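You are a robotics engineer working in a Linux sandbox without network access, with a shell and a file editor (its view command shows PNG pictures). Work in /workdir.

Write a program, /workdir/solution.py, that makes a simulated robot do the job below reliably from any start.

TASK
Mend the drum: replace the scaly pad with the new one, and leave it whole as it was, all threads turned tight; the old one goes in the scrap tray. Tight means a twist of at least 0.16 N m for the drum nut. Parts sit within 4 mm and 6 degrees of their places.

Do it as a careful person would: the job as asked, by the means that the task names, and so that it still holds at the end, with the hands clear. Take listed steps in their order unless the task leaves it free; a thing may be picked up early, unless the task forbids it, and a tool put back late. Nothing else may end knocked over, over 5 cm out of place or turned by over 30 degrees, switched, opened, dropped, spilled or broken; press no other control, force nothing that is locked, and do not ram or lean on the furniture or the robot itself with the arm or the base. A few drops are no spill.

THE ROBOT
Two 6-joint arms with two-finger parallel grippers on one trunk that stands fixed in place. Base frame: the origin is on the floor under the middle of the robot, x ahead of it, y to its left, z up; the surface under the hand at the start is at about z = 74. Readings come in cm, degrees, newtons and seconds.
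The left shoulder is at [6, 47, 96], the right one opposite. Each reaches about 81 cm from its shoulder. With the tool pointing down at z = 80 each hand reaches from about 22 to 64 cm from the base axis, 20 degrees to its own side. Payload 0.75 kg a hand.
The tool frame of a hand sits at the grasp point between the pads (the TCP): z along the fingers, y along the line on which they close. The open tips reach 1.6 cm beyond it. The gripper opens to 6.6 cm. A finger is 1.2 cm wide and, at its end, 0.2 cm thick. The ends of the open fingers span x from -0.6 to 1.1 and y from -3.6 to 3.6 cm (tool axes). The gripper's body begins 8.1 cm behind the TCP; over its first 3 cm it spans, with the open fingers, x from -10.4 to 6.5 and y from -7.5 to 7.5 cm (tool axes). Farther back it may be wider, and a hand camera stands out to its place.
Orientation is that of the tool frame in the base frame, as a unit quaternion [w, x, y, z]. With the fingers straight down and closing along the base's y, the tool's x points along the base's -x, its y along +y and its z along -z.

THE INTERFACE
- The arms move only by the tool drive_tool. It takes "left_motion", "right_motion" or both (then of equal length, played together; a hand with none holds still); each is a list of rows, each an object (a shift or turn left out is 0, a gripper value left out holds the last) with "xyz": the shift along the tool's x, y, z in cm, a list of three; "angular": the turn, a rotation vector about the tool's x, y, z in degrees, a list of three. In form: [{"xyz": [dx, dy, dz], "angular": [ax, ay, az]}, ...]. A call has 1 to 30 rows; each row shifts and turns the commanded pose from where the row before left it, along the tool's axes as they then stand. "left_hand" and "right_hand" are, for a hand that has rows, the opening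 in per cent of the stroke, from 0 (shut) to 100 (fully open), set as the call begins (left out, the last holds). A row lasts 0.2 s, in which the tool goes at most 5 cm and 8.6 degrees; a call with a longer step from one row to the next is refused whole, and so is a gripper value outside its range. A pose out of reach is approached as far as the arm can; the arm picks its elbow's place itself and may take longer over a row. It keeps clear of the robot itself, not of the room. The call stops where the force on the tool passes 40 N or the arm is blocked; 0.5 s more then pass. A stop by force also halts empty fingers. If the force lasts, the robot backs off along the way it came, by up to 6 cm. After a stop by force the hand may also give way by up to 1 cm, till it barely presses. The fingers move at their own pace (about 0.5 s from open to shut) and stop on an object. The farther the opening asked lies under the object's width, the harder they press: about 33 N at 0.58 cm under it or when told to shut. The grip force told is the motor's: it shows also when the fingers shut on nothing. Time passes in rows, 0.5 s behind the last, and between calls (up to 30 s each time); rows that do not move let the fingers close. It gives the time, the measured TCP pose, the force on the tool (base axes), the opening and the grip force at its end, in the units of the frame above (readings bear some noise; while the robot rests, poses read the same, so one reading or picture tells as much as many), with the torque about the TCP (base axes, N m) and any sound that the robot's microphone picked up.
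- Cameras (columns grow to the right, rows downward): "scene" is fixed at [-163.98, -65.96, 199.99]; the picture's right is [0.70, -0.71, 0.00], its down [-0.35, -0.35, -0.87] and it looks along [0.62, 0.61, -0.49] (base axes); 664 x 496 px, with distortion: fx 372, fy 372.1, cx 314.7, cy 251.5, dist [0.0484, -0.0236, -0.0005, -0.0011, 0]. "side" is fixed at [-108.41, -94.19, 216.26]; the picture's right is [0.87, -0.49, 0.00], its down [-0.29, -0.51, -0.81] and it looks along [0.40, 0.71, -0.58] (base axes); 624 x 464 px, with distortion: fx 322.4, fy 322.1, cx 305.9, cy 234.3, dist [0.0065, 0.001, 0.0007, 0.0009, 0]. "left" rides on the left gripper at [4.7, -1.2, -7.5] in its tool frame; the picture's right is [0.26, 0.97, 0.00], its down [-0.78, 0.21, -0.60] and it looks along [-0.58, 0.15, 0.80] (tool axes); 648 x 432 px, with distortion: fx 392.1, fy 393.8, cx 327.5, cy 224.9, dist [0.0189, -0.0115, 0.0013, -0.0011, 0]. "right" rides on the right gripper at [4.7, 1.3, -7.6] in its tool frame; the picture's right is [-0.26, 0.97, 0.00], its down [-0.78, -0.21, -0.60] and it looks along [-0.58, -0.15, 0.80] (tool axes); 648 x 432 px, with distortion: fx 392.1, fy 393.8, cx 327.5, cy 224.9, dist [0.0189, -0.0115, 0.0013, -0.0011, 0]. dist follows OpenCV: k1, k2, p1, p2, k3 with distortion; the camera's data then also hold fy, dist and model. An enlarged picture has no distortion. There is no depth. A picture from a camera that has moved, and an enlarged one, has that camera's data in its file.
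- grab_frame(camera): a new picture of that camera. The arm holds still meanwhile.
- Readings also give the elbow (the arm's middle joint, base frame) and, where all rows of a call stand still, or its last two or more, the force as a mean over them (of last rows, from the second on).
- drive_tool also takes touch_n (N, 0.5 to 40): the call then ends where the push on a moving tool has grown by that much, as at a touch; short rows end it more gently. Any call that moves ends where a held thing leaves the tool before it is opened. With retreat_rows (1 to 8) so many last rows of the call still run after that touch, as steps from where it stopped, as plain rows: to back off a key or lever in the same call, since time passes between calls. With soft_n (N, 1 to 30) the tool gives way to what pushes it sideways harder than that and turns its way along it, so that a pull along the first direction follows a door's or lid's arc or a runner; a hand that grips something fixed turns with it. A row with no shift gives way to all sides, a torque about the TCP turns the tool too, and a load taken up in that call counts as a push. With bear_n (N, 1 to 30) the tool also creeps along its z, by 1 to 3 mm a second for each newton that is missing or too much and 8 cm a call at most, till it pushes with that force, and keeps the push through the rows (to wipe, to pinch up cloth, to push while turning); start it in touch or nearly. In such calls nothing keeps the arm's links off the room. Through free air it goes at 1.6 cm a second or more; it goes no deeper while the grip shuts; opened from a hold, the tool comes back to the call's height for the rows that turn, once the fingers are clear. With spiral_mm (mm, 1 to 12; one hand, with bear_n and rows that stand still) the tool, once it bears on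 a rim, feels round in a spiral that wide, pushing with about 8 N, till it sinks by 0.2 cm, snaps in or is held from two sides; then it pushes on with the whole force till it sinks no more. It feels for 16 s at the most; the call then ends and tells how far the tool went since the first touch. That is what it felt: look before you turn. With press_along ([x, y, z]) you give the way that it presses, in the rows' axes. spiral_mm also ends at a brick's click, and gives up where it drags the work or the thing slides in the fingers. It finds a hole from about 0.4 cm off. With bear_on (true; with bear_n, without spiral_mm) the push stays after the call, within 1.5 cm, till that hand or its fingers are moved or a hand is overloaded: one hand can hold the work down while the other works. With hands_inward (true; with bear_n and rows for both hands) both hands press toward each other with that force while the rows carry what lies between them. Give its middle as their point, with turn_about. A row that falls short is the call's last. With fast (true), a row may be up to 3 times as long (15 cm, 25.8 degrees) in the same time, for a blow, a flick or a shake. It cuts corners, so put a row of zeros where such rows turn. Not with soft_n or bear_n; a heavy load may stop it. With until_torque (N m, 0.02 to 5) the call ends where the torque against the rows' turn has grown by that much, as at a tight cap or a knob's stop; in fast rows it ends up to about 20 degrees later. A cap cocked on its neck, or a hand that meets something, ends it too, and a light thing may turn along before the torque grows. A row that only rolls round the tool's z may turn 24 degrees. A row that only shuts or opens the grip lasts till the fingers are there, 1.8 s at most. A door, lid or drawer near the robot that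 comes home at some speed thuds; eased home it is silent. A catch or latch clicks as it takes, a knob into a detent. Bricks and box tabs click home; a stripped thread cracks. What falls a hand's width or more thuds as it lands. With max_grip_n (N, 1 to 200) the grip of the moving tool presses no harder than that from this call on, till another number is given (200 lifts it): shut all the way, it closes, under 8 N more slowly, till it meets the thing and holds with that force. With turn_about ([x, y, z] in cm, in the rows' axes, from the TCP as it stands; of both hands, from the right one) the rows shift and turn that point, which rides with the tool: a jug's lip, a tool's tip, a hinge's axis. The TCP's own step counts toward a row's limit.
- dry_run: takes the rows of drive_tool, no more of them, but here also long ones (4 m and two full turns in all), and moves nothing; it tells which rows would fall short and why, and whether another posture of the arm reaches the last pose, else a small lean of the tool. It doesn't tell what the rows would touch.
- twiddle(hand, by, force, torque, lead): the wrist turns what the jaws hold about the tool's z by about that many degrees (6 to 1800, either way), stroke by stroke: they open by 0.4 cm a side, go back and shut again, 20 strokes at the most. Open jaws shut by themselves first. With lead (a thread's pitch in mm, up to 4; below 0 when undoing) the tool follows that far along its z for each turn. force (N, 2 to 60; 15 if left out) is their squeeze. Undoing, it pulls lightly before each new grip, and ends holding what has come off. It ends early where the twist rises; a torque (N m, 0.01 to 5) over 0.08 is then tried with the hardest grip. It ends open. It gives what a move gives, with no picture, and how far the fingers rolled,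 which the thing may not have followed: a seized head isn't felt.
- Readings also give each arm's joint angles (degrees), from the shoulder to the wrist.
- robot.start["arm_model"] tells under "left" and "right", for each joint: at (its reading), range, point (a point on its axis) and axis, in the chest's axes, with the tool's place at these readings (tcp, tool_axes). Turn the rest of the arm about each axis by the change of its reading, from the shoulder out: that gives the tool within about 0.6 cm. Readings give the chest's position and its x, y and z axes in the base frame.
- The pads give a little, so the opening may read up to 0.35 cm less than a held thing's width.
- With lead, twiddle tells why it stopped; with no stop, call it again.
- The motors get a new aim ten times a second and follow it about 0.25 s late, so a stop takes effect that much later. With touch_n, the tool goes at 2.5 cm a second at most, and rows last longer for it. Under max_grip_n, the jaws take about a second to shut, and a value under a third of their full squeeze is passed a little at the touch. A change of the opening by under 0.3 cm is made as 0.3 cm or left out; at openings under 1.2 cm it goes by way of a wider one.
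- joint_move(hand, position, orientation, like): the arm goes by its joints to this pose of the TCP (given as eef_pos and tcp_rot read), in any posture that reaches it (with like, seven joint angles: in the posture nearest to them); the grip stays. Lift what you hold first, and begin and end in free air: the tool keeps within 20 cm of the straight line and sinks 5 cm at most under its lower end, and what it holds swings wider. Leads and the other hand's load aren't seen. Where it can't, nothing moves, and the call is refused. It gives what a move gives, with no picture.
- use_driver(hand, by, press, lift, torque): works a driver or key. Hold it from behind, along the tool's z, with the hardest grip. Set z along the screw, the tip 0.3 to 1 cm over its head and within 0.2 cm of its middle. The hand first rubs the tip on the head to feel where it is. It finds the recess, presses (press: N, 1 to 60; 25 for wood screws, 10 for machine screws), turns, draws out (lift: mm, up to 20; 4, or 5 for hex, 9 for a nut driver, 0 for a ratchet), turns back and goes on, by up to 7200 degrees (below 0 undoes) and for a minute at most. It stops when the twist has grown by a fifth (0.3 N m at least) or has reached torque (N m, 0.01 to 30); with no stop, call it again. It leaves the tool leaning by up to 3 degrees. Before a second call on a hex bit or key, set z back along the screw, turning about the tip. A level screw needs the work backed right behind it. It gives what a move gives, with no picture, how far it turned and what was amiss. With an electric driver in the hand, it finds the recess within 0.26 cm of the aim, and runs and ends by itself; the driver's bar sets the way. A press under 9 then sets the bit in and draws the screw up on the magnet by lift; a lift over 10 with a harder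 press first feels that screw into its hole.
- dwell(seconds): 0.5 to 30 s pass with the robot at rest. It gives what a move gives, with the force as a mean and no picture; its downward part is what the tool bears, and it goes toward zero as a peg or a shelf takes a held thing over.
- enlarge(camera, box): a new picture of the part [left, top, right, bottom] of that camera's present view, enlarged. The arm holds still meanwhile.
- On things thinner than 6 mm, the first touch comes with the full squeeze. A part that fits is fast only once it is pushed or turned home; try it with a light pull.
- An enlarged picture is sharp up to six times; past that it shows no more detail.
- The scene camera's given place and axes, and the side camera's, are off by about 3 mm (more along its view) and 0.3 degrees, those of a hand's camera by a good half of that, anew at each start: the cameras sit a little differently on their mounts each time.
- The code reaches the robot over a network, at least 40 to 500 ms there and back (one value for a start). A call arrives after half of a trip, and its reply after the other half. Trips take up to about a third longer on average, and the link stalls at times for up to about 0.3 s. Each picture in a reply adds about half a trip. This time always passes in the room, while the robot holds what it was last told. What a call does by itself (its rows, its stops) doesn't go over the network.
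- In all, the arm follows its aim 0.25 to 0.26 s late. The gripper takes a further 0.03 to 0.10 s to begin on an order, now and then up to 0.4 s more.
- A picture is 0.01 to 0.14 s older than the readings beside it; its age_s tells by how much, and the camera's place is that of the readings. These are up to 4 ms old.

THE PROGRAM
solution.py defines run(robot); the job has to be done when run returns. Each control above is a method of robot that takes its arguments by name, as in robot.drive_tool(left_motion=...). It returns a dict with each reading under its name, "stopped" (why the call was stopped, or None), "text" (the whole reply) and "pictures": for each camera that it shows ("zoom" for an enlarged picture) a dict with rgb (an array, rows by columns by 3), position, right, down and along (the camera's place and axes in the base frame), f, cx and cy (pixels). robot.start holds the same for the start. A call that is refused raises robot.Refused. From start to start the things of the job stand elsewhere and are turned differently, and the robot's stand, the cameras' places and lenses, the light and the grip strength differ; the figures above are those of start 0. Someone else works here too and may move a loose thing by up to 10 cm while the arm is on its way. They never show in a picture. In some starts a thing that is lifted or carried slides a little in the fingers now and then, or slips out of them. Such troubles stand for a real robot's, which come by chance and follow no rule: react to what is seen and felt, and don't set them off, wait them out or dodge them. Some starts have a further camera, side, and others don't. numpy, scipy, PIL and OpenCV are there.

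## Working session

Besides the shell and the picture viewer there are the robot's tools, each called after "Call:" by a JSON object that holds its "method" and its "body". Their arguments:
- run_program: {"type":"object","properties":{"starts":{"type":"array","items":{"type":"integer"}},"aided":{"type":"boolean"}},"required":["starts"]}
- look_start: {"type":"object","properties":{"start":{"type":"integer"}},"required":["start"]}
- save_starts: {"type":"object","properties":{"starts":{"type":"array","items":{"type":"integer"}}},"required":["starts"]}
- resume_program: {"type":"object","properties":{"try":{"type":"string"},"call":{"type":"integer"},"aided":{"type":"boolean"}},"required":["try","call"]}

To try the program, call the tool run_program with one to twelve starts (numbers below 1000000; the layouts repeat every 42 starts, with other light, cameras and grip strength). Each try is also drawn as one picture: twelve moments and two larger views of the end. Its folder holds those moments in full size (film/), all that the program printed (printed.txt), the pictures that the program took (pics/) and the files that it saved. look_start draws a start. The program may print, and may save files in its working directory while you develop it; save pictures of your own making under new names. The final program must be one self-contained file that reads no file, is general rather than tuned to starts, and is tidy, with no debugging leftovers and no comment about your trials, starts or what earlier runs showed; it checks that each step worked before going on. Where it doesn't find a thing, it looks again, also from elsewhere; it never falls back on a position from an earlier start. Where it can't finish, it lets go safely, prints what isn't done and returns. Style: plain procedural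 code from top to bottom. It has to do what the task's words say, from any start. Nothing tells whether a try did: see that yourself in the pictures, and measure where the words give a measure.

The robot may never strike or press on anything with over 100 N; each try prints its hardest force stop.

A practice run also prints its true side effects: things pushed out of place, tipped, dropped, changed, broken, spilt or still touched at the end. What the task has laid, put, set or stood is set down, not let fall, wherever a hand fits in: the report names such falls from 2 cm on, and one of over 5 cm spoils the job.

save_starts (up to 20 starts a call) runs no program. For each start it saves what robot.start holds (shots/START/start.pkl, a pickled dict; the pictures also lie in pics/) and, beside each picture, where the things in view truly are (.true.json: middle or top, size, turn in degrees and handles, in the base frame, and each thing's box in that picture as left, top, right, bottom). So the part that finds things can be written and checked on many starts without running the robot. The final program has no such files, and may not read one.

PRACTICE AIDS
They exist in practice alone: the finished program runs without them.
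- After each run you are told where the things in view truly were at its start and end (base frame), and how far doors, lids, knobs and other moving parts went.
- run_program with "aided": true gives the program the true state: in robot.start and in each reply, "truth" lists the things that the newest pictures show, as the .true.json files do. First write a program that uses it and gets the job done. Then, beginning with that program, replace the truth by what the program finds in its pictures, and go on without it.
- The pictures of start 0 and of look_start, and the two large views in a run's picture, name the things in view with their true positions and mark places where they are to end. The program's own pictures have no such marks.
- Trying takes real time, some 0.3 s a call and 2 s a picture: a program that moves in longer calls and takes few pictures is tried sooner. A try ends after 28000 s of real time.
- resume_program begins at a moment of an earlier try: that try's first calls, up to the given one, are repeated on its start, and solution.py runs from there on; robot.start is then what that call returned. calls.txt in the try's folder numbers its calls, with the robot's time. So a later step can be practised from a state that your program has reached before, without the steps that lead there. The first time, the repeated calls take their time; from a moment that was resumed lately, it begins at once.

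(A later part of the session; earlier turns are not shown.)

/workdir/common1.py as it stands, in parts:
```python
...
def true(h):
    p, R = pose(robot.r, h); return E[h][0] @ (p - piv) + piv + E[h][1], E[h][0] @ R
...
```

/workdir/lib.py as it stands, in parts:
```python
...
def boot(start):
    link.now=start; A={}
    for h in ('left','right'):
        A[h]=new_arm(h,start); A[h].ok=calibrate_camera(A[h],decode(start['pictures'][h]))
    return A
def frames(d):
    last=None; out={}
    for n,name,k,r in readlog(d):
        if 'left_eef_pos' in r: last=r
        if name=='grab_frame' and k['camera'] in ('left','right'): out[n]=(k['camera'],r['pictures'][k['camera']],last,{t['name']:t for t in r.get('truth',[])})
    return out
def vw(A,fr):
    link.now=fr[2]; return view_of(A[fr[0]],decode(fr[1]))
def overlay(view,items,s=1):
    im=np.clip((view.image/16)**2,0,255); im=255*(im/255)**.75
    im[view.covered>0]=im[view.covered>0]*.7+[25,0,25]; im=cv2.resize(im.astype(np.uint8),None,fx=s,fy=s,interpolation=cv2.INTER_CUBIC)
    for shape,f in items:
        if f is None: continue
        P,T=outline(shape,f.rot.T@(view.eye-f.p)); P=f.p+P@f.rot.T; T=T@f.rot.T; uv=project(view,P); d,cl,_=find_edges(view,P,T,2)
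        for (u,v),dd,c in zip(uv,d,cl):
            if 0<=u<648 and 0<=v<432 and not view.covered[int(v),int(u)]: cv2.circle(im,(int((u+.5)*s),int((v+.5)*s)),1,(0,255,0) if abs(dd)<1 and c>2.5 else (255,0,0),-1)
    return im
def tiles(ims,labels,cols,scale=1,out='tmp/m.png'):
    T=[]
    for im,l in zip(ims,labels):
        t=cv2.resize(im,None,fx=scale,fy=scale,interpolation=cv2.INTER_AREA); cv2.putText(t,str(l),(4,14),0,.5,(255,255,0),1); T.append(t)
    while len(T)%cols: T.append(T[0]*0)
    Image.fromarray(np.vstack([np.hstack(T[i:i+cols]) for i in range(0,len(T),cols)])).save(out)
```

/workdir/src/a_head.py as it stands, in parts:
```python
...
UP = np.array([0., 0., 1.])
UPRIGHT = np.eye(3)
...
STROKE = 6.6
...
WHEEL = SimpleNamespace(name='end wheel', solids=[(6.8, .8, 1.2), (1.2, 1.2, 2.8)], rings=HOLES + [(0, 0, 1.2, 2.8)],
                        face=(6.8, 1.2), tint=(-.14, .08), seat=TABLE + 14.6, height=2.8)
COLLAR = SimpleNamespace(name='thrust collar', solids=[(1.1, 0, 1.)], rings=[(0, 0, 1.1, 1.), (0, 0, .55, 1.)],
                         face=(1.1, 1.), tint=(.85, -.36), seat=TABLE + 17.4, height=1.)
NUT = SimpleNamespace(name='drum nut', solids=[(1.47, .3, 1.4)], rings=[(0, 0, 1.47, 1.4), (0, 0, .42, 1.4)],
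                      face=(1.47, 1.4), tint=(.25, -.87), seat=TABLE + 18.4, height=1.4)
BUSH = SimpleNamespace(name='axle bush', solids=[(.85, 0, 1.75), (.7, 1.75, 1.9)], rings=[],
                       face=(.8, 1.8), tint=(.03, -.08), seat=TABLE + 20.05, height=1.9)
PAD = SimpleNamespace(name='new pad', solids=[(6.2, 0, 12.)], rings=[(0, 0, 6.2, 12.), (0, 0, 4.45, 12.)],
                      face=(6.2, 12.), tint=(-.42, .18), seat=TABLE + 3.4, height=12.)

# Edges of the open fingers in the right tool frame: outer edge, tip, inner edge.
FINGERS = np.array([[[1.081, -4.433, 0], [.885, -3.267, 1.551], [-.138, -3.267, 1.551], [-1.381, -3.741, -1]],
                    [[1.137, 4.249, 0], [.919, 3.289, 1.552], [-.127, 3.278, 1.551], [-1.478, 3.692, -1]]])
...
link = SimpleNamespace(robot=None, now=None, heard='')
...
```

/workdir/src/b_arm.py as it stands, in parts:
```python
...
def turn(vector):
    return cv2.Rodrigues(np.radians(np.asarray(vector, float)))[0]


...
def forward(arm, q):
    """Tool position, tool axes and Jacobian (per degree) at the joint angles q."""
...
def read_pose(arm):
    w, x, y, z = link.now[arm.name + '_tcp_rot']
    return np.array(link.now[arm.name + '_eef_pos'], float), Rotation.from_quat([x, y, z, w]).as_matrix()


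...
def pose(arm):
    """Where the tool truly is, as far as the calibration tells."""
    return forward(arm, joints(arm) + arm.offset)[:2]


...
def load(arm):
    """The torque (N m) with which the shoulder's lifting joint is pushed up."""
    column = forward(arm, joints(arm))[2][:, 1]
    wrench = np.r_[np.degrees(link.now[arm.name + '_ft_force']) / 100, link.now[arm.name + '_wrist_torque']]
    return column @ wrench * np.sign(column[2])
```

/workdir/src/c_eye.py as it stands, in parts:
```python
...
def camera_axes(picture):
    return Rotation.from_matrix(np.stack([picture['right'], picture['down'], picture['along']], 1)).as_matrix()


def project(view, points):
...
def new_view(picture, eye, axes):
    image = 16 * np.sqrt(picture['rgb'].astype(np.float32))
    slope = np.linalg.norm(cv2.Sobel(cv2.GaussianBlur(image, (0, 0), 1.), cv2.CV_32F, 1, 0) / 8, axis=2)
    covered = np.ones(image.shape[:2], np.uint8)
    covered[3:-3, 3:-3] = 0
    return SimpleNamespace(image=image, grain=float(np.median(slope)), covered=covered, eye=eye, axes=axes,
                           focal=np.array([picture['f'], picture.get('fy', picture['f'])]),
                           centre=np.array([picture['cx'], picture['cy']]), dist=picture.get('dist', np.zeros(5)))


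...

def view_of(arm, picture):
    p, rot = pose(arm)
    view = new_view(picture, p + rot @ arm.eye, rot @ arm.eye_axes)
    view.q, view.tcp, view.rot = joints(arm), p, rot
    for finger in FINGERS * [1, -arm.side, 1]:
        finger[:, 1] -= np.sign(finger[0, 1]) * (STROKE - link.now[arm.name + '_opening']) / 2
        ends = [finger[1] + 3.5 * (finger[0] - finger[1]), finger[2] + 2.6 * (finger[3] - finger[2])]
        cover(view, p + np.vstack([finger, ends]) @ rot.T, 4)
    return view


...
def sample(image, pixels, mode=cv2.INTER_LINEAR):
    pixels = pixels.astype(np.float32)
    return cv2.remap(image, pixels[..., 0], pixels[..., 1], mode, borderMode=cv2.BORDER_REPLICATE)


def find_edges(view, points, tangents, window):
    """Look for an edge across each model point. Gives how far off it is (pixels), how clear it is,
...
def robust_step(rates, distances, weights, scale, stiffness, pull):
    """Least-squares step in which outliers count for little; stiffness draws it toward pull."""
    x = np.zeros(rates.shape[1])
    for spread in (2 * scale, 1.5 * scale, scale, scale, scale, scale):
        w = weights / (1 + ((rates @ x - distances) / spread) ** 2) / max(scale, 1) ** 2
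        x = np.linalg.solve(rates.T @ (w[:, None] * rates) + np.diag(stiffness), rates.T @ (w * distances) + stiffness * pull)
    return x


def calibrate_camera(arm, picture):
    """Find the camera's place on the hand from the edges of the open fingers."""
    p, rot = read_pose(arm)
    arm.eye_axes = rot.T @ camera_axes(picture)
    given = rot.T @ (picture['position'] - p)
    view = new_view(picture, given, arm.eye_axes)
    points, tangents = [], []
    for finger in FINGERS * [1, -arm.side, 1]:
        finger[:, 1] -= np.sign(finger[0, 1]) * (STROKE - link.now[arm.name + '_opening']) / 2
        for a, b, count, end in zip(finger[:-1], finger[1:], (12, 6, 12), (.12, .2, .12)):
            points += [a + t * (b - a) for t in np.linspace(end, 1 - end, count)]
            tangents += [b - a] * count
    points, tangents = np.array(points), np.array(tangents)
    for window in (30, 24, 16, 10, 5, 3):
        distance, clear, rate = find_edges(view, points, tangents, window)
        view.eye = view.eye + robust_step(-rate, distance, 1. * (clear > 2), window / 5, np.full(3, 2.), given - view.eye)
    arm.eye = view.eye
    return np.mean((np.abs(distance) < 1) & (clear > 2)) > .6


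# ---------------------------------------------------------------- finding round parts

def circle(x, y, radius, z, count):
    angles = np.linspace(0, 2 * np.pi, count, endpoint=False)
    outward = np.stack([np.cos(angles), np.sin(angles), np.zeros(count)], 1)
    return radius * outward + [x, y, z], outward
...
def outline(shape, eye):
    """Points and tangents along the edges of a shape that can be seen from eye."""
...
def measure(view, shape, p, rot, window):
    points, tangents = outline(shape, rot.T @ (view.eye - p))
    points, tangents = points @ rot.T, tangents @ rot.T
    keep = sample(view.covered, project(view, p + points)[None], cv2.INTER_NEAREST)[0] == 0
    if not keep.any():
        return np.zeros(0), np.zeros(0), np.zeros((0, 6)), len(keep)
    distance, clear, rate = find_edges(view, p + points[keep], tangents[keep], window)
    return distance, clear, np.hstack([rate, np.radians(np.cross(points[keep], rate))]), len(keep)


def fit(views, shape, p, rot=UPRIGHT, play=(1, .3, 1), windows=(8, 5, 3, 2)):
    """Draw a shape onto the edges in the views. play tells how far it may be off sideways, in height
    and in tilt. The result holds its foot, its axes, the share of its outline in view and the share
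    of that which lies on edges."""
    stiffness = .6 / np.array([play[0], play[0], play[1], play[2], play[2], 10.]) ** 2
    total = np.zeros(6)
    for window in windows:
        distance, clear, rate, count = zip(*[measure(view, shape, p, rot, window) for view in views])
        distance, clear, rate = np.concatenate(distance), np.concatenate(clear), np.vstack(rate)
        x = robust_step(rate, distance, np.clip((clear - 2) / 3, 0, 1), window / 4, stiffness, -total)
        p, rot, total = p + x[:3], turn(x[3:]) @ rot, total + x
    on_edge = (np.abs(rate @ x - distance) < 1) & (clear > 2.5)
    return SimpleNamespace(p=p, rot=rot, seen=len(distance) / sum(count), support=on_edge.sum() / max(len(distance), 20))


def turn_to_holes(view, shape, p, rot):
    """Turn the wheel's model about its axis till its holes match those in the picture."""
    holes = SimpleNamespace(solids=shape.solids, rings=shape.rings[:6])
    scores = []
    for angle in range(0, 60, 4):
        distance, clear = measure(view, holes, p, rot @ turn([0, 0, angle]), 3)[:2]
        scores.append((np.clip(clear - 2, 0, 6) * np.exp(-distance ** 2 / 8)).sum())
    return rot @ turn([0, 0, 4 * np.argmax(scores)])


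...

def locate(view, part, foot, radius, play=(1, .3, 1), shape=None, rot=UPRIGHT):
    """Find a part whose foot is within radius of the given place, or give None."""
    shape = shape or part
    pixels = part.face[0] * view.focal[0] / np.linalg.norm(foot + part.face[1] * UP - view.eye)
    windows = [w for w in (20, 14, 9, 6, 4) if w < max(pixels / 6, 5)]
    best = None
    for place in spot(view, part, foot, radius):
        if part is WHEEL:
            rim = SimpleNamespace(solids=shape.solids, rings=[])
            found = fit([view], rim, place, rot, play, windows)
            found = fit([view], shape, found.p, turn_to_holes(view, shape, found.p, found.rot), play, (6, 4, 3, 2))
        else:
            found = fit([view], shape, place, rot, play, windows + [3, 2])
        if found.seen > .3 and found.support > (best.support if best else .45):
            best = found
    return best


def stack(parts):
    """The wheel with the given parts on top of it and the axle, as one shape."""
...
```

View /workdir/tmp/m.png

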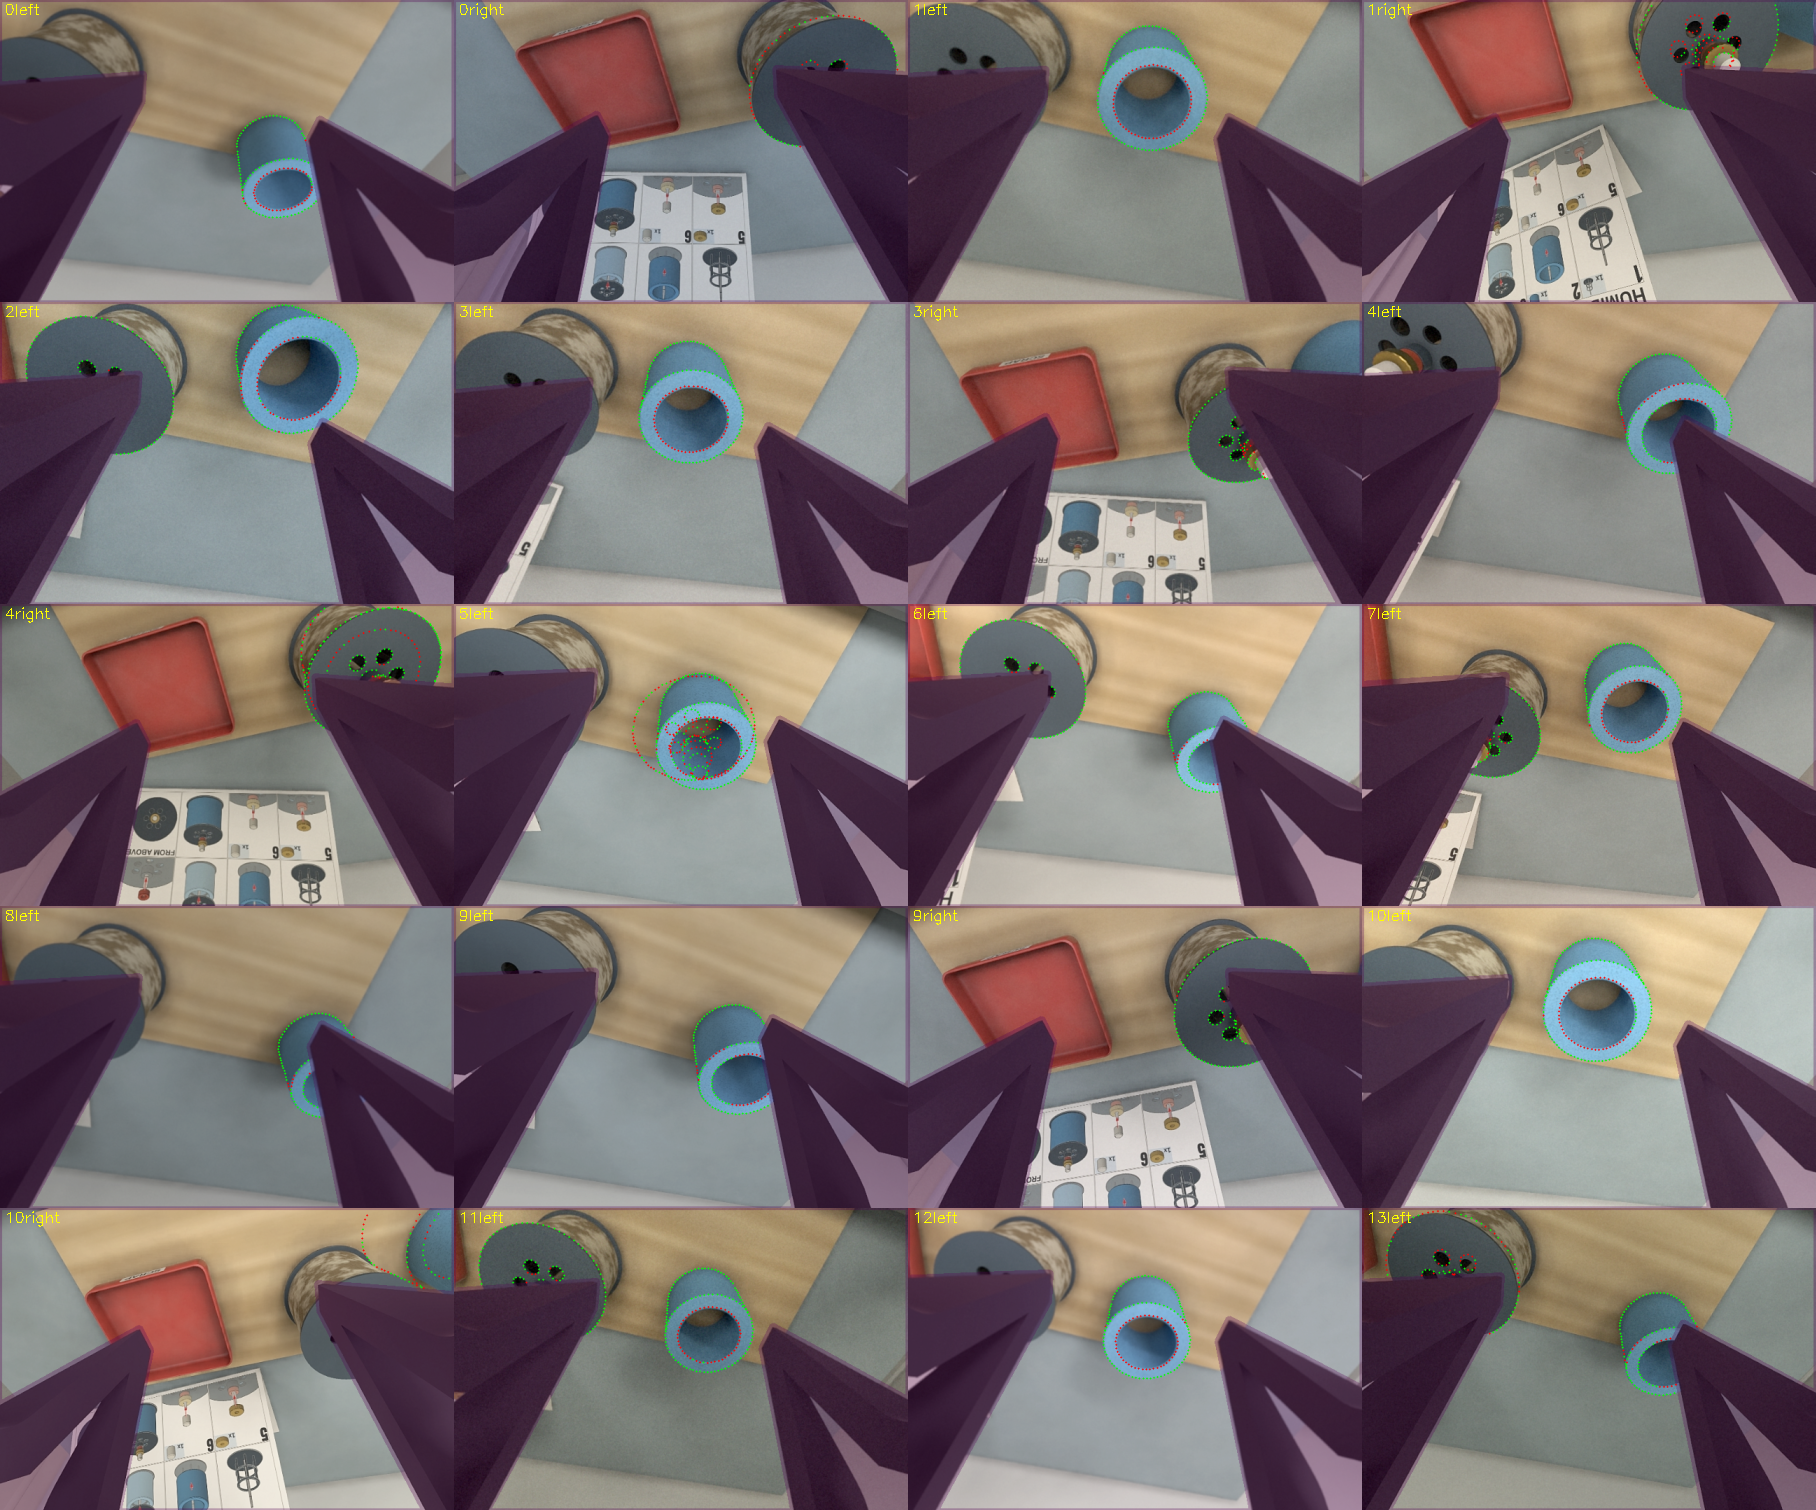

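```bash
cd /workdir && python3 - <<'EOF'
import re
s=open('src/c_eye.py').read()
s=s.replace("points, tangents = outline(shape, rot.T @ (view.eye - p))","points, tangents = outline(shape, np.linalg.solve(rot, view.eye - p))")
open('src/c_eye.py','w').write(s)
s=open('src/a_head.py').read()
s=s.replace("(0, 0, 4.45, 12.)","(0, 0, 4.25, 12.)")
open('src/a_head.py','w').write(s)
s=open('lib.py').read()
s=s.replace("outline(shape,f.rot.T@(view.eye-f.p))","outline(shape,np.linalg.solve(f.rot,view.eye-f.p))")
s+='''
def refit(items,build,x0,sig,names,iters=3,play=(3,3,5)):
    """items: (view,key,fitresult); build(x,key)->shape. Linearised bundle with free poses."""
    x=np.array(x0,float)
    for it in range(iters):
        H=np.diag(1/np.array(sig)**2); g=H@(np.array(x0)-x); rr=[]
        for k,(v,key,f) in enumerate(items):
            sh=build(x,key); f2=fit([v],sh,f.p,f.rot,play,(3,2,2)); f.p,f.rot,f.support=f2.p,f2.rot,f2.support
            e=np.linalg.solve(f.rot,v.eye-f.p); P,T=outline(sh,e); W=f.p+P@f.rot.T
            keep=sample(v.covered,project(v,W)[None],cv2.INTER_NEAREST)[0]==0; P=P[keep];T=T[keep];W=W[keep]
            d,cl,rate=find_edges(v,W,T@f.rot.T,2); Jp=np.hstack([rate,np.radians(np.cross(W-f.p,rate))])
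            # parameter derivatives through matching of rims
            def prims(s): return np.array(list(s.rings)+[(0,0,r,z) for r,a,b in s.solids for z in (a,b)],float)
            Q=prims(sh); rad=np.hypot(P[:,None,0]-Q[None,:,0],P[:,None,1]-Q[None,:,1]); side=T[:,2]>.5
            cost=abs(rad-Q[None,:,2])*10+np.where(side[:,None],.01,1)*abs(P[:,None,2]-Q[None,:,3]); j=cost.argmin(1)
            out=np.c_[(P[:,:2]-Q[j,:2])/Q[j,2:3],0*d]; Jx=[]
            for i in range(len(x)):
                y=x.copy(); y[i]+=1e-3; D=(prims(build(y,key))-Q)[j]/1e-3
                dP=np.c_[D[:,:2],D[:,3]]+out*D[:,2:3]; Jx.append(((dP@f.rot.T)*rate).sum(1))
            Jx=np.array(Jx).T; w=np.clip((cl-2)/3,0,1)/(1+(d/.6)**2)
            A=Jp.T@(w[:,None]*Jp)+np.eye(6)*.01; B=Jp.T@(w[:,None]*Jx); S=np.linalg.solve(A,B)
            H+=Jx.T@(w[:,None]*Jx)-B.T@S; g+=Jx.T@(w*d)-S.T@(Jp.T@(w*d)); rr.append(np.median(abs(d[w>.2])))
        x+=np.linalg.solve(H,g); sd=np.sqrt(np.diag(np.linalg.inv(H)))
        print('res %.3f sup %.2f'%(np.mean(rr),np.mean([f.support for _,_,f in items])),' '.join('%s=%.3f(%.3f)'%t for t in zip(names,x,sd)))
    return x
'''
open('lib.py','w').write(s)
EOF
cat > t2.py <<'EOF'
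from lib import *
it=[]; wh=[]; cl=[]
for s in range(40):
    st=pickle.load(open(f'shots/{s}/start.pkl','rb')); A=boot(st)
    T={t['name']:t for t in json.load(open(f'shots/{s}/pics/000_scene.true.json'))['things']}
    v=view_of(A['left'],st['pictures']['left'])
    g=locate(v,PAD,np.array([41,26,75.2]),22,(3,2,5))
    if g and g.support>.7 and g.seen>.7: it.append((v,0,g)); cl.append(np.percentile(measure(v,PAD,g.p,g.rot,2)[1],[10,25,50,75])*v.grain)
print(len(it),np.median(cl,0))
refit(it,lambda x,k:SimpleNamespace(solids=[(6.2,0,x[0])],rings=[(0,0,6.2,x[0]),(0,0,x[1],x[0]-x[2])]),[12,4.25,0],[1,1,.3],['h','ri','dz'])
st=pickle.load(open('shots/36/start.pkl','rb')); A=boot(st); print(A['left'].eye); v=view_of(A['left'],st['pictures']['left'])
tiles([overlay(v,[]),overlay(it[0][0],[(PAD,it[0][2])])],['36',''],2)
EOF
python3 t2.py
```

```text
27 [12.29 15.87 19.77 24.85]
res 0.177 sup 0.97 h=11.599(0.043) ri=4.264(0.003) dz=-0.013(0.009)
res 0.093 sup 0.97 h=11.575(0.037) ri=4.265(0.003) dz=-0.015(0.008)
res 0.092 sup 0.97 h=11.573(0.037) ri=4.265(0.003) dz=-0.015(0.008)
[ 4.92 -1.39 -8.23]
```

View /workdir/tmp/m.png

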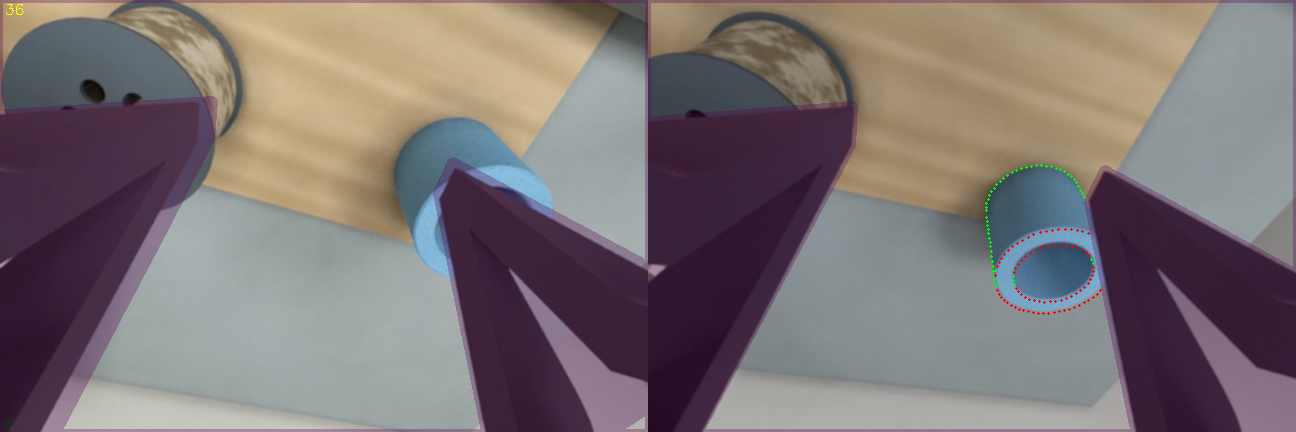

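```bash
cd /workdir && python3 - <<'EOF'
s=open('src/c_eye.py').read()
a=s.index("def calibrate_camera"); b=s.index("# ---------------------------------------------------------------- finding round parts")
s=s[:a]+'''def calibrate_camera(arm, picture):
    """Find the camera's place on the hand from the edges of the open fingers. False if they aren't found."""
    arm.eye_axes = read_pose(arm)[1].T @ camera_axes(picture)
    mount = MOUNT * [1, -arm.side, 1]
    view = new_view(picture, mount, arm.eye_axes)
    points, tangents = [], []
    for finger in finger_edges(arm):
        for a, b, count, end in zip(finger[:-1], finger[1:], (12, 6, 12), (.12, .2, .12)):
            points += [a + t * (b - a) for t in np.linspace(end, 1 - end, count)]
            tangents += [b - a] * count
    best = -1
    for seed in np.vstack([np.zeros(3), .35 * np.eye(3), -.35 * np.eye(3)]):
        view.eye = mount + seed
        for window in (20, 16, 10, 5, 3):
            distance, clear, rate = find_edges(view, np.array(points), np.array(tangents), window)
            view.eye = view.eye + robust_step(-rate, distance, 1. * (clear > 3), window / 5, 2 * np.eye(3), mount - view.eye)
        support = np.mean((np.abs(distance) < 1) & (clear > 3))
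        if support > best:
            best, arm.eye = support, view.eye
        if best > .9:
            break
    return best > .65


'''+s[b:]
s=s.replace('''def view_of(arm, picture):''','''def finger_edges(arm):
    closed = (STROKE - link.now[arm.name + '_opening']) / 2
    return (FINGERS + np.array([[[0, closed, 0]], [[0, -closed, 0]]])) * [1, -arm.side, 1]


def view_of(arm, picture):''')
s=s.replace('''    for finger in FINGERS * [1, -arm.side, 1]:
        finger[:, 1] -= np.sign(finger[0, 1]) * (STROKE - link.now[arm.name + '_opening']) / 2
        ends''','''    for finger in finger_edges(arm):
        ends''')
s=s.replace("rates) + np.diag(stiffness), rates.T @ (w * distances) + stiffness * pull)","rates) + stiffness, rates.T @ (w * distances) + stiffness @ pull)")
s=s.replace("grain=float(np.median(slope))","grain=max(.5, float(np.median(slope)))")
a=s.index("def fit("); b=s.index("def turn_to_holes")
s=s[:a]+'''def fit(views, shape, p, rot=UPRIGHT, play=ON_TABLE, windows=(8, 5, 3, 2)):
    """Draw a shape onto the edges in the views. play tells how far it may be off along, and turned
    about, the camera's level direction of sight, its side and the vertical. The result holds the
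    shape's foot and axes, the share of its outline that is in view, and the share of that on edges."""
    side = np.cross(UP, views[0].rot[:, 1])
    frame = np.kron(np.eye(2), turn([0, 0, np.degrees(np.arctan2(side[1], side[0]))]))
    stiffness = frame @ np.diag(.6 / np.array(play) ** 2) @ frame.T
    total = np.zeros(6)
    for window in tuple(windows) + (None,):
        distance, clear, rate, count = zip(*[measure(view, shape, p, rot, window or 4) for view in views])
        distance, clear, rate = np.concatenate(distance), np.concatenate(clear), np.vstack(rate)
        if window:
            x = robust_step(rate, distance, np.clip((clear - 2) / 3, 0, 1), window / 4, stiffness, -total)
            p, rot, total = p + x[:3], turn(x[3:]) @ rot, total + x
    on_edge = (np.abs(distance) < 1) & (clear > 3)
    return SimpleNamespace(p=p, rot=rot, seen=len(distance) / sum(count), support=on_edge.sum() / max(len(distance), 20))


'''+s[b:]
s=s.replace("play=(1, .3, 1), shape=None","play=ON_TABLE, shape=None")
open('src/c_eye.py','w').write(s)
s=open('src/a_head.py').read()
s=s.replace("solids=[(6.2, 0, 12.)], rings=[(0, 0, 6.2, 12.), (0, 0, 4.25, 12.)],\n                      face=(6.2, 12.)","solids=[(6.2, .2, 11.8)], rings=[(0, 0, 6.2, 11.8), (0, 0, 4.27, 11.8)],\n                      face=(6.2, 11.8)")
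s=s.replace("# Edges of the open fingers in the right tool frame: outer edge, tip, inner edge.\n","""# How far a part may be from where it is expected: three shifts and three turns, as fit() takes them.
UNKNOWN = (3, 3, 2, 5, 5, 10)
ON_TABLE = (1, 1, .3, 1, 1, 10)
ON_DRUM = (1, 1, .5, 2, 2, 10)
IN_HAND = (.3, .08, .3, 1, 3, 10)

# The camera's place and the edges of the open fingers (outer edge, tip, inner edge) on the right hand.
MOUNT = np.array([4.7, 1.25, -7.55])
""")
open('src/a_head.py','w').write(s)
EOF
cat > src/d_calib.py <<'EOF'

# ---------------------------------------------------------------- calibration

def note_sighting(arm, view, wheel):
    arm.sightings.append((view.q, view.rot.T @ (wheel.p - view.tcp), view.rot.T @ wheel.rot[:, 2]))


def sighted(arm, sighting, offset):
    """The wheel's foot and axis by one sighting, if the joints read wrong by offset."""
    q, foot, axis = sighting
    p, rot, _ = forward(arm, q + offset)
    return p + rot @ foot, rot @ axis


def fit_offsets(arms):
    """Find the errors of the joint readings that make all sightings show one upright wheel."""
    def misses(x):
        result = [x[2:] / 1.8]
        for arm, offset in zip(arms, x[2:].reshape(-1, 6)):
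            for sighting in arm.sightings:
                foot, axis = sighted(arm, sighting, offset)
                result += [(foot - [x[0], x[1], WHEEL.seat]) / .1, axis[:2] / .006]
        return np.concatenate(result)

    first = sighted(arms[0], arms[0].sightings[0], arms[0].offset)[0]
    x = least_squares(misses, np.r_[first[:2], np.zeros(6 * len(arms))], loss='soft_l1', f_scale=2).x
    for arm, offset in zip(arms, x[2:].reshape(-1, 6)):
        arm.offset = offset
        arm.drum = sighted(arm, arm.sightings[-1], offset)[0]
    return misses(x)

EOF
cat > t3.py <<'EOF'
from lib import *
print(np.mean([[a.ok for a in boot(pickle.load(open(f'shots/{s}/start.pkl','rb'))).values()] for s in range(40)]))
A=boot(pickle.load(open('shots/1/start.pkl','rb')))
F={r:frames(f'runs/{r}_start1') for r in ('012','013','014','016','017','020','022')}
I=[];L=[]
for r,k,parts in (('012',1,[COLLAR]),('012',6,[COLLAR]),('020',25,[]),('020',26,[]),('020',87,[COLLAR]),('020',88,[COLLAR]),('022',36,[COLLAR,NUT]),('022',37,[COLLAR,NUT]),('022',237,[COLLAR,NUT,BUSH])):
    fr=F[r][k]; v=vw(A,fr); sh=stack(parts); f=locate(v,WHEEL,np.array([36.5,-6,88.6]),5,UNKNOWN,sh)
    print(r,k,fr[0],f and (f.p,f.rot[:2,2]*57.3,f.seen,f.support)); I.append(overlay(v,[(sh,f)])); L.append(f'{r}:{k}')
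    if f and f.support>.6: note_sighting(A[fr[0]],v,f)
m=fit_offsets(list(A.values())); print(m[12:].reshape(-1,5)); print([(a.offset,a.drum) for a in A.values()])
pickle.dump({h:a.offset for h,a in A.items()},open('tmp/off1.pkl','wb'))
tiles(I,L,3,1)
EOF
python3 t3.py
```

```text
1.0
012 1 left (array([36.31, -6.18, 88.1 ]), array([-0.58, -1.58]), 0.9337979094076655, np.float64(0.8022388059701493))
012 6 right (array([36.66, -6.18, 88.6 ]), array([-0.61,  0.42]), 0.7289719626168224, np.float64(0.717948717948718))
020 25 right (array([36.78, -6.2 , 88.61]), array([-0.76,  0.89]), 0.6666666666666666, np.float64(0.8217821782178217))
020 26 left None
020 87 right (array([36.8 , -6.16, 88.62]), array([-0.68,  0.61]), 0.7454545454545455, np.float64(0.6788617886178862))
020 88 left None
022 36 right (array([36.73, -6.13, 88.63]), array([-0.84,  0.53]), 0.6838709677419355, np.float64(0.8443396226415094))
022 37 left None
022 237 right (array([36.67, -6.11, 88.64]), array([-0.24,  0.54]), 0.7629179331306991, np.float64(0.8645418326693227))
[[ 0.   -0.03  0.06  0.03 -0.26]
 [-0.61 -0.28 -0.1  -0.17 -0.3 ]
 [ 0.47 -0.45 -0.15 -0.27  0.72]
 [ 0.7  -0.01 -0.03 -0.02 -0.07]
 [ 0.02  0.24  0.08 -0.64 -0.11]
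 [-0.58  0.54  0.22  1.06 -0.07]]
[(array([-0.5 , -0.1 ,  0.12,  0.8 , -1.02,  0.76]), array([36.93, -6.2 , 88.61])), (array([-0.68,  0.11, -0.17,  0.76, -0.04, -1.2 ]), array([36.87, -6.14, 88.62]))]
```

View /workdir/tmp/m.png

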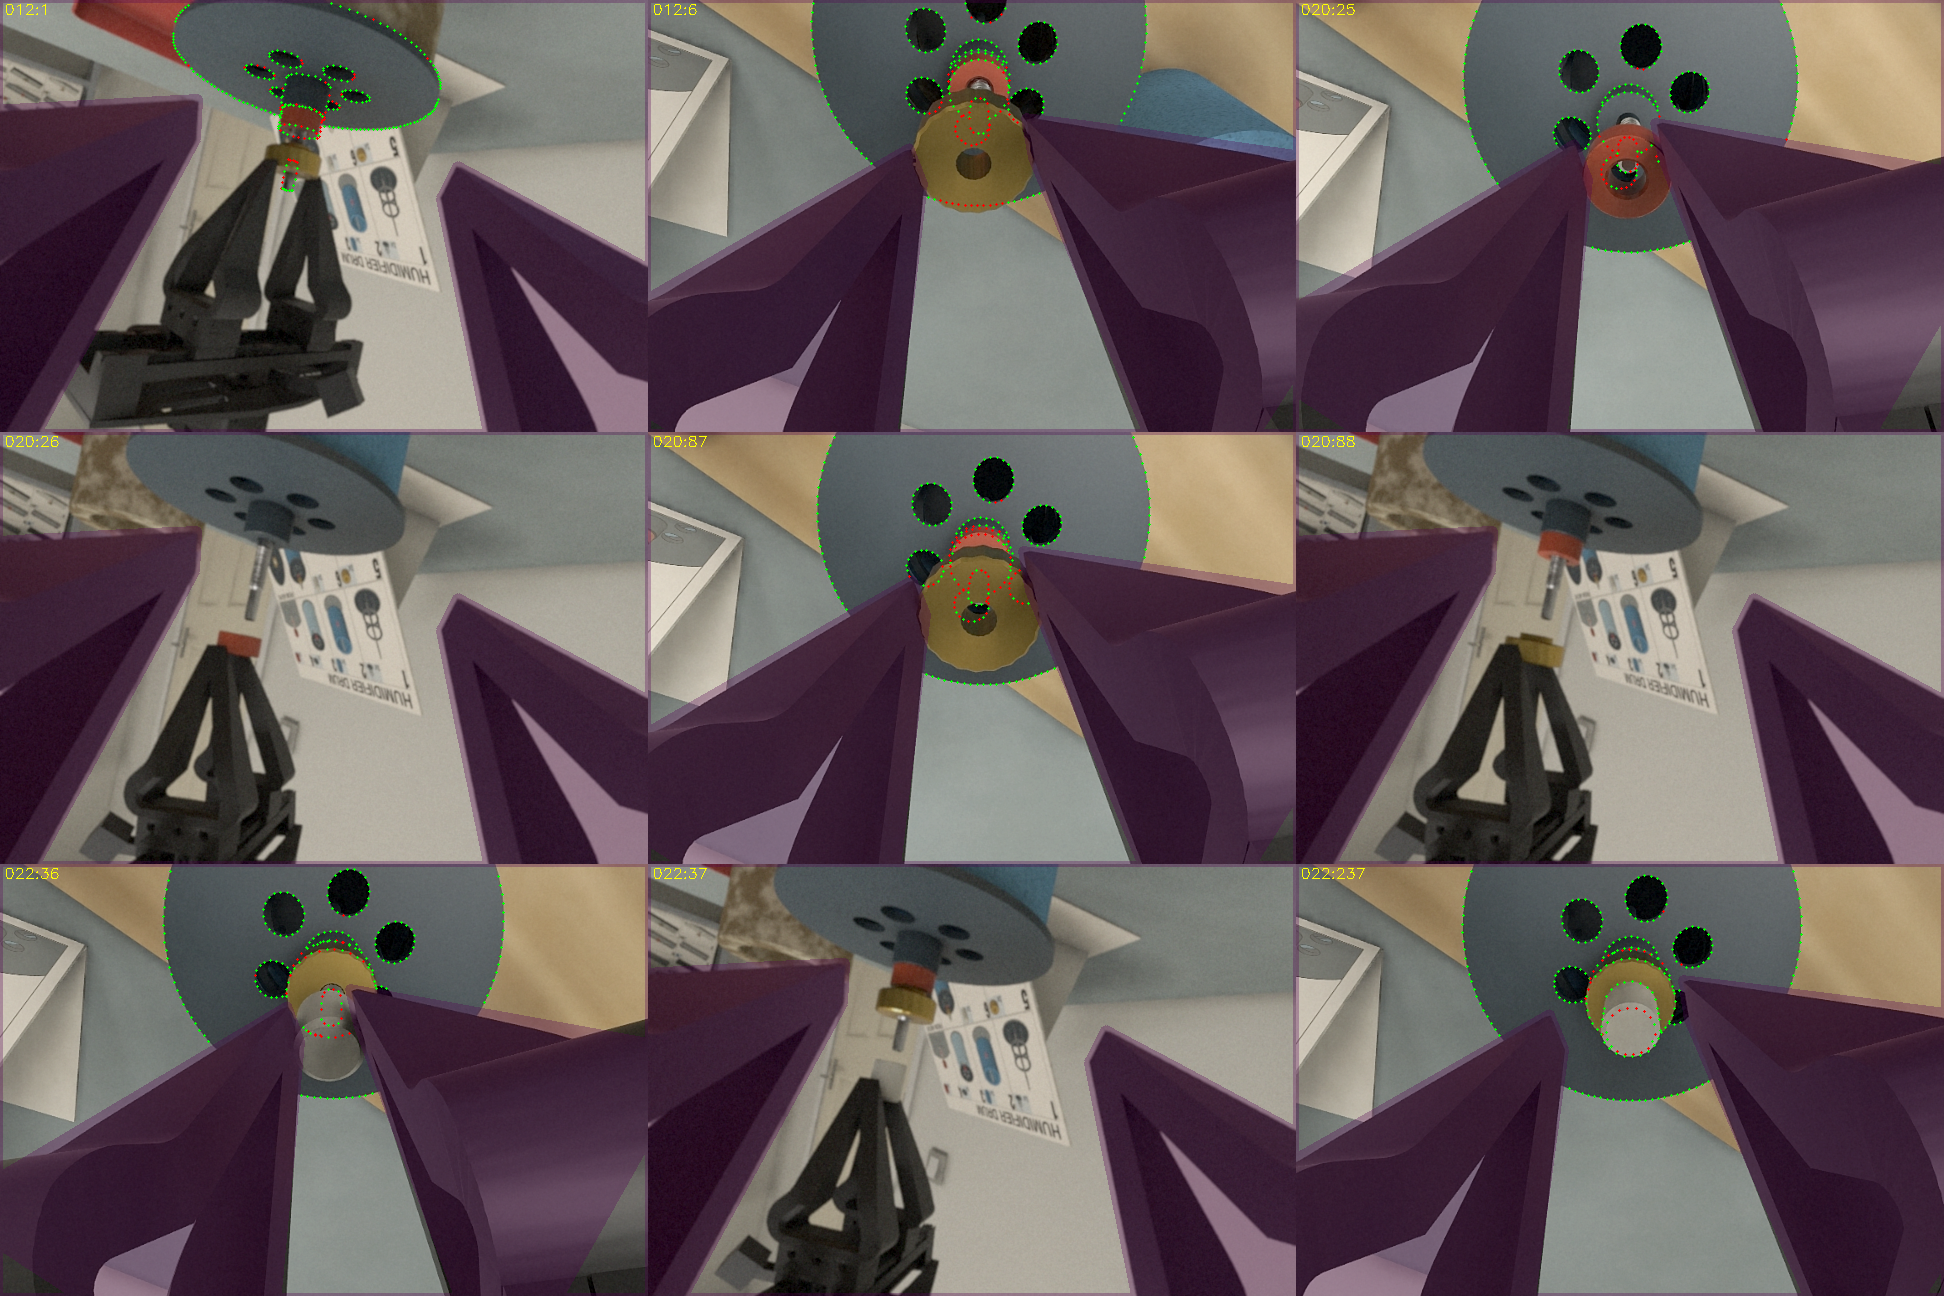

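```bash
cd /workdir && cat > t4.py <<'EOF'
from lib import *
A=boot(pickle.load(open('shots/1/start.pkl','rb')))
for h,o in pickle.load(open('tmp/off1.pkl','rb')).items(): A[h].offset=o
F={r:frames(f'runs/{r}_start1') for r in ('012','013','014','016','017','020','022')}
I=[];L=[]
def crop(im,v,p,s):
    u,w=project(v,p); u=int(np.clip(u,80,568)); w=int(np.clip(w,80,352)); return im[(w-80)*s:(w+80)*s,(u-80)*s:(u+80)*s]
for r,k,part,h in (('012',2,NUT,1.7),('012',6,NUT,1.7),('020',66,NUT,1.9),('020',69,NUT,1.9),('020',85,NUT,1.9),('020',87,NUT,1.9),('012',26,COLLAR,1.85),('012',28,COLLAR,1.85),('020',12,COLLAR,1.85),('020',15,COLLAR,1.85),('020',22,COLLAR,1.85),('020',25,COLLAR,1.85),('022',11,BUSH,2.1),('022',14,BUSH,2.1),('022',30,BUSH,2.1),('022',36,BUSH,2.1)):
    fr=F[r][k]; v=vw(A,fr); f=locate(v,part,v.tcp+v.rot@[.2,0,h],1,IN_HAND)
    print(r,k,part.name,f and (v.rot.T@(f.p-v.tcp),v.rot.T@f.rot[:,2]*57.3,'%.2f %.2f'%(f.seen,f.support),f.p+part.height/2*f.rot[:,2]),fr[3].get(part.name,{}).get('centre'),fr[3].get(part.name,{}).get('tilt')); I.append(crop(overlay(v,[(part,f)],2),v,v.tcp+v.rot@[0,0,1],2)); L.append(f'{r}:{k}')
for r,k,part,c in (('012',16,NUT,0),('020',59,NUT,0),('012',38,COLLAR,0),('020',5,COLLAR,0),('022',6,BUSH,0),('017',10,WHEEL,0),('017',14,WHEEL,0),('017',20,WHEEL,0)):
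    fr=F[r][k]; v=vw(A,fr); t=fr[3][part.name]; c=np.array(t['centre'])-part.height/2*UP; f=locate(v,part,c,5,(1,1,1,2,2,10))
    print(r,k,part.name,f and (f.p-c,f.rot[:2,2]*57.3,'%.2f %.2f'%(f.seen,f.support))); im=overlay(v,[(part,f)],2); I.append(crop(im,v,c,2) if part is not WHEEL else cv2.resize(im,(320,320))); L.append(f'{r}:{k}')
tiles(I,L,6,1)
for k in (18,21,24,27,30,32,36,38,41,43):
    fr=F['016'][k]; v=vw(A,fr); t=fr[3]['new pad']; pl,Rl=pose(A['left']); y=Rl[:,1]; out=[]
    c=np.array(t['centre'])-6*UP
    for s in (1,.95,.9,.85):
        M=np.eye(3)-(1-s)*np.outer(y,y); f=fit([v],PAD,c+[.4,-.1,0],M,(1,1,.5,3,3,.01),(14,9,6,4,3,2)); out.append('%s %s %.2f'%(f.p+6*f.rot[:,2]-t['centre'],np.round(f.rot[:2,2]*57.3,1),f.support))
    print(k,fr[2]['left_opening'],t['centre'],t['tilt'],t['size'],' | '.join(out))
EOF
python3 t4.py
```

```text
012 2 drum nut None [36.5, -6.0, 93.9] 0
012 6 drum nut None [36.4, -6.4, 97.7] 1
020 66 drum nut (array([-0.36,  0.09,  2.11]), array([ 16.39,   0.78, -54.9 ]), '0.73 0.52', array([ 23.25, -27.83,  75.98])) [23.2, -27.8, 75.9] 0
020 69 drum nut (array([-0.4 ,  0.01,  2.28]), array([  7.93,   0.11, -56.75]), '0.75 0.69', array([ 22.91, -27.75,  99.83])) [22.6, -27.7, 99.9] 0
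020 85 drum nut (array([-0.37,  0.01,  2.26]), array([  7.62,   0.32, -56.79]), '0.75 0.79', array([36.65, -6.25, 98.47])) [36.3, -6.1, 98.5] 1
020 87 drum nut (array([-0.38,  0.01,  2.26]), array([  7.9 ,   0.49, -56.75]), '0.75 0.80', array([36.74, -6.31, 97.11])) [36.3, -6.2, 97.2] 1
012 26 thrust collar None [36.5, -6.0, 92.0] 0
012 28 thrust collar (array([0.12, 0.12, 1.78]), array([  9.8 ,   1.29, -56.44]), '0.72 0.49', array([36.53, -6.45, 98.01])) [36.5, -6.1, 97.5] 1
020 12 thrust collar (array([0.03, 0.13, 1.71]), array([ 11.72,   0.39, -56.09]), '0.72 0.47', array([ 22.78, -34.98,  76.35])) [22.9, -34.8, 75.8] 0
020 15 thrust collar (array([-0.38,  0.  ,  2.36]), array([  5.5 ,  -0.33, -57.03]), '0.74 0.84', array([ 22.78, -34.63,  99.35])) [22.5, -34.6, 99.5] 0
020 22 thrust collar (array([-0.36, -0.01,  2.33]), array([  7.29,   0.71, -56.83]), '0.74 0.90', array([36.74, -6.25, 98.56])) [36.3, -6.1, 98.6] 1
020 25 thrust collar (array([-0.36, -0.01,  2.31]), array([  7.45,   0.71, -56.81]), '0.74 0.93', array([36.76, -6.34, 96.81])) [36.3, -6.2, 96.9] 1
022 11 axle bush (array([-0.07, -0.01,  2.13]), array([  9.27,   2.45, -56.49]), '0.64 0.81', array([ 23.43, -20.99,  76.6 ])) [23.3, -20.9, 76.2] 3
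022 14 axle bush None [22.9, -20.7, 99.9] 3
022 30 axle bush (array([0.19, 0.03, 2.03]), array([  2.94,   0.93, -57.22]), '0.63 0.51', array([36.57, -6.45, 99.33])) [36.5, -6.0, 98.8] 2
022 36 axle bush (array([-0.16, -0.01,  2.57]), array([ -0.48,  -0.2 , -57.3 ]), '0.67 0.65', array([36.74, -6.32, 97.18])) [36.4, -6.2, 97.2] 2
012 16 drum nut (array([ 0.32, -0.02, -0.31]), array([1.89, 2.72]), '1.00 0.90')
020 59 drum nut (array([ 0.28,  0.04, -0.39]), array([0.33, 0.41]), '1.00 0.76')
012 38 thrust collar (array([ 0.19, -0.01, -0.08]), array([0.52, 0.41]), '1.00 0.87')
020 5 thrust collar (array([ 0.19, -0.02, -0.21]), array([0.55, 0.58]), '1.00 0.85')
022 6 axle bush (array([ 0.31, -0.01, -0.11]), array([1.18, 0.78]), '1.00 0.83')
017 10 end wheel None
017 14 end wheel (array([ 0.08, -0.25, -0.03]), array([ 2.  , -0.91]), '0.64 0.57')
017 20 end wheel None
18 1.68 [36.4, -6.4, 95.0] 1 [12.4, 12.4, 12.0] [ 1.43  0.35 -0.05] [-2.  -2.8] 0.35 | [1.13 0.14 0.16] [ 1.  -0.6] 0.69 | [ 0.93 -0.05  0.2 ] [ 0.6 -0.7] 0.59 | [ 0.88 -0.13  0.17] [ 0.1 -0.7] 0.48
21 1.68 [36.5, -5.9, 94.4] 1 [12.4, 12.4, 12.0] [1.17 0.11 0.08] [1.1 0.2] 0.62 | [1.1  0.05 0.1 ] [0.3 0. ] 0.70 | [ 0.92 -0.06  0.07] [0.3 0.2] 0.68 | [ 0.43 -0.27  0.27] [-0.3 -0.5] 0.57
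24 1.68 [36.6, -5.9, 93.6] 1 [12.4, 12.4, 12.0] [1.13 0.1  0.09] [1.3 0.4] 0.61 | [1.11 0.06 0.1 ] [0.4 0.1] 0.71 | [ 0.92 -0.07  0.08] [0.3 0.2] 0.69 | [ 0.45 -0.27  0.29] [-0.4 -0.4] 0.58
27 1.68 [36.5, -6.1, 93.0] 3 [12.4, 12.4, 12.0] [ 1.48  0.29 -0.2 ] [-2.4 -0.3] 0.27 | [ 1.12  0.05 -0.09] [-2.5 -0.5] 0.29 | [ 0.89 -0.08  0.11] [2.4 0.6] 0.70 | [ 0.54 -0.25  0.25] [1.8 0.3] 0.57
30 1.76 [36.6, -6.0, 92.3] 3 [12.4, 12.4, 12.0] [ 0.73 -0.09  0.09] [2.5 0.7] 0.75 | [ 0.45 -0.23  0.16] [2.3 0.6] 0.64 | [ 0.01 -0.44  0.38] [1.7 0.1] 0.58 | [-0.46 -0.67  0.64] [ 0.8 -0.5] 0.60
32 1.8 [36.5, -5.9, 91.4] 2 [12.4, 12.4, 12.0] [ 0.75 -0.19  0.07] [2.4 0.8] 0.77 | [ 0.45 -0.34  0.17] [2.1 0.6] 0.69 | [ 0.02 -0.56  0.41] [1.4 0.1] 0.57 | [-0.43 -0.78  0.68] [ 0.6 -0.5] 0.55
36 1.8 [36.6, -5.9, 90.2] 3 [12.4, 12.4, 12.0] [ 0.62 -0.15  0.08] [2.9 0.8] 0.79 | [ 0.31 -0.32  0.21] [2.5 0.5] 0.68 | [-0.16 -0.56  0.53] [ 1.9 -0.1] 0.53 | [-0.66 -0.81  0.86] [ 1.3 -0.8] 0.50
38 1.8 [36.6, -5.9, 88.4] 3 [12.4, 12.4, 12.0] [ 0.53 -0.22  0.07] [2.8 0.8] 0.89 | [ 0.18 -0.42  0.29] [2.3 0.5] 0.66 | [-0.38 -0.69  0.74] [ 1.7 -0.4] 0.63 | [-0.51 -0.77  0.9 ] [ 0.3 -1. ] 0.55
41 1.8 [36.6, -5.9, 86.4] 3 [12.4, 12.4, 12.0] [ 0.5  -0.32  0.09] [2.6 1.4] 0.93 | [ 0.12 -0.53  0.4 ] [1.9 1. ] 0.66 | [-0.24 -0.71  0.76] [0.9 0.2] 0.57 | [-0.51 -0.87  1.03] [-0.4 -0.4] 0.48
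43 1.8 [36.6, -5.9, 84.8] 3 [12.4, 12.4, 12.0] [ 0.5  -0.22  0.08] [2.4 1.3] 0.92 | [ 0.1  -0.45  0.44] [1.7 0.9] 0.66 | [-0.21 -0.61  0.79] [0.6 0.1] 0.51 | [-0.41 -0.71  0.89] [-0.1 -0.2] 0.38
```

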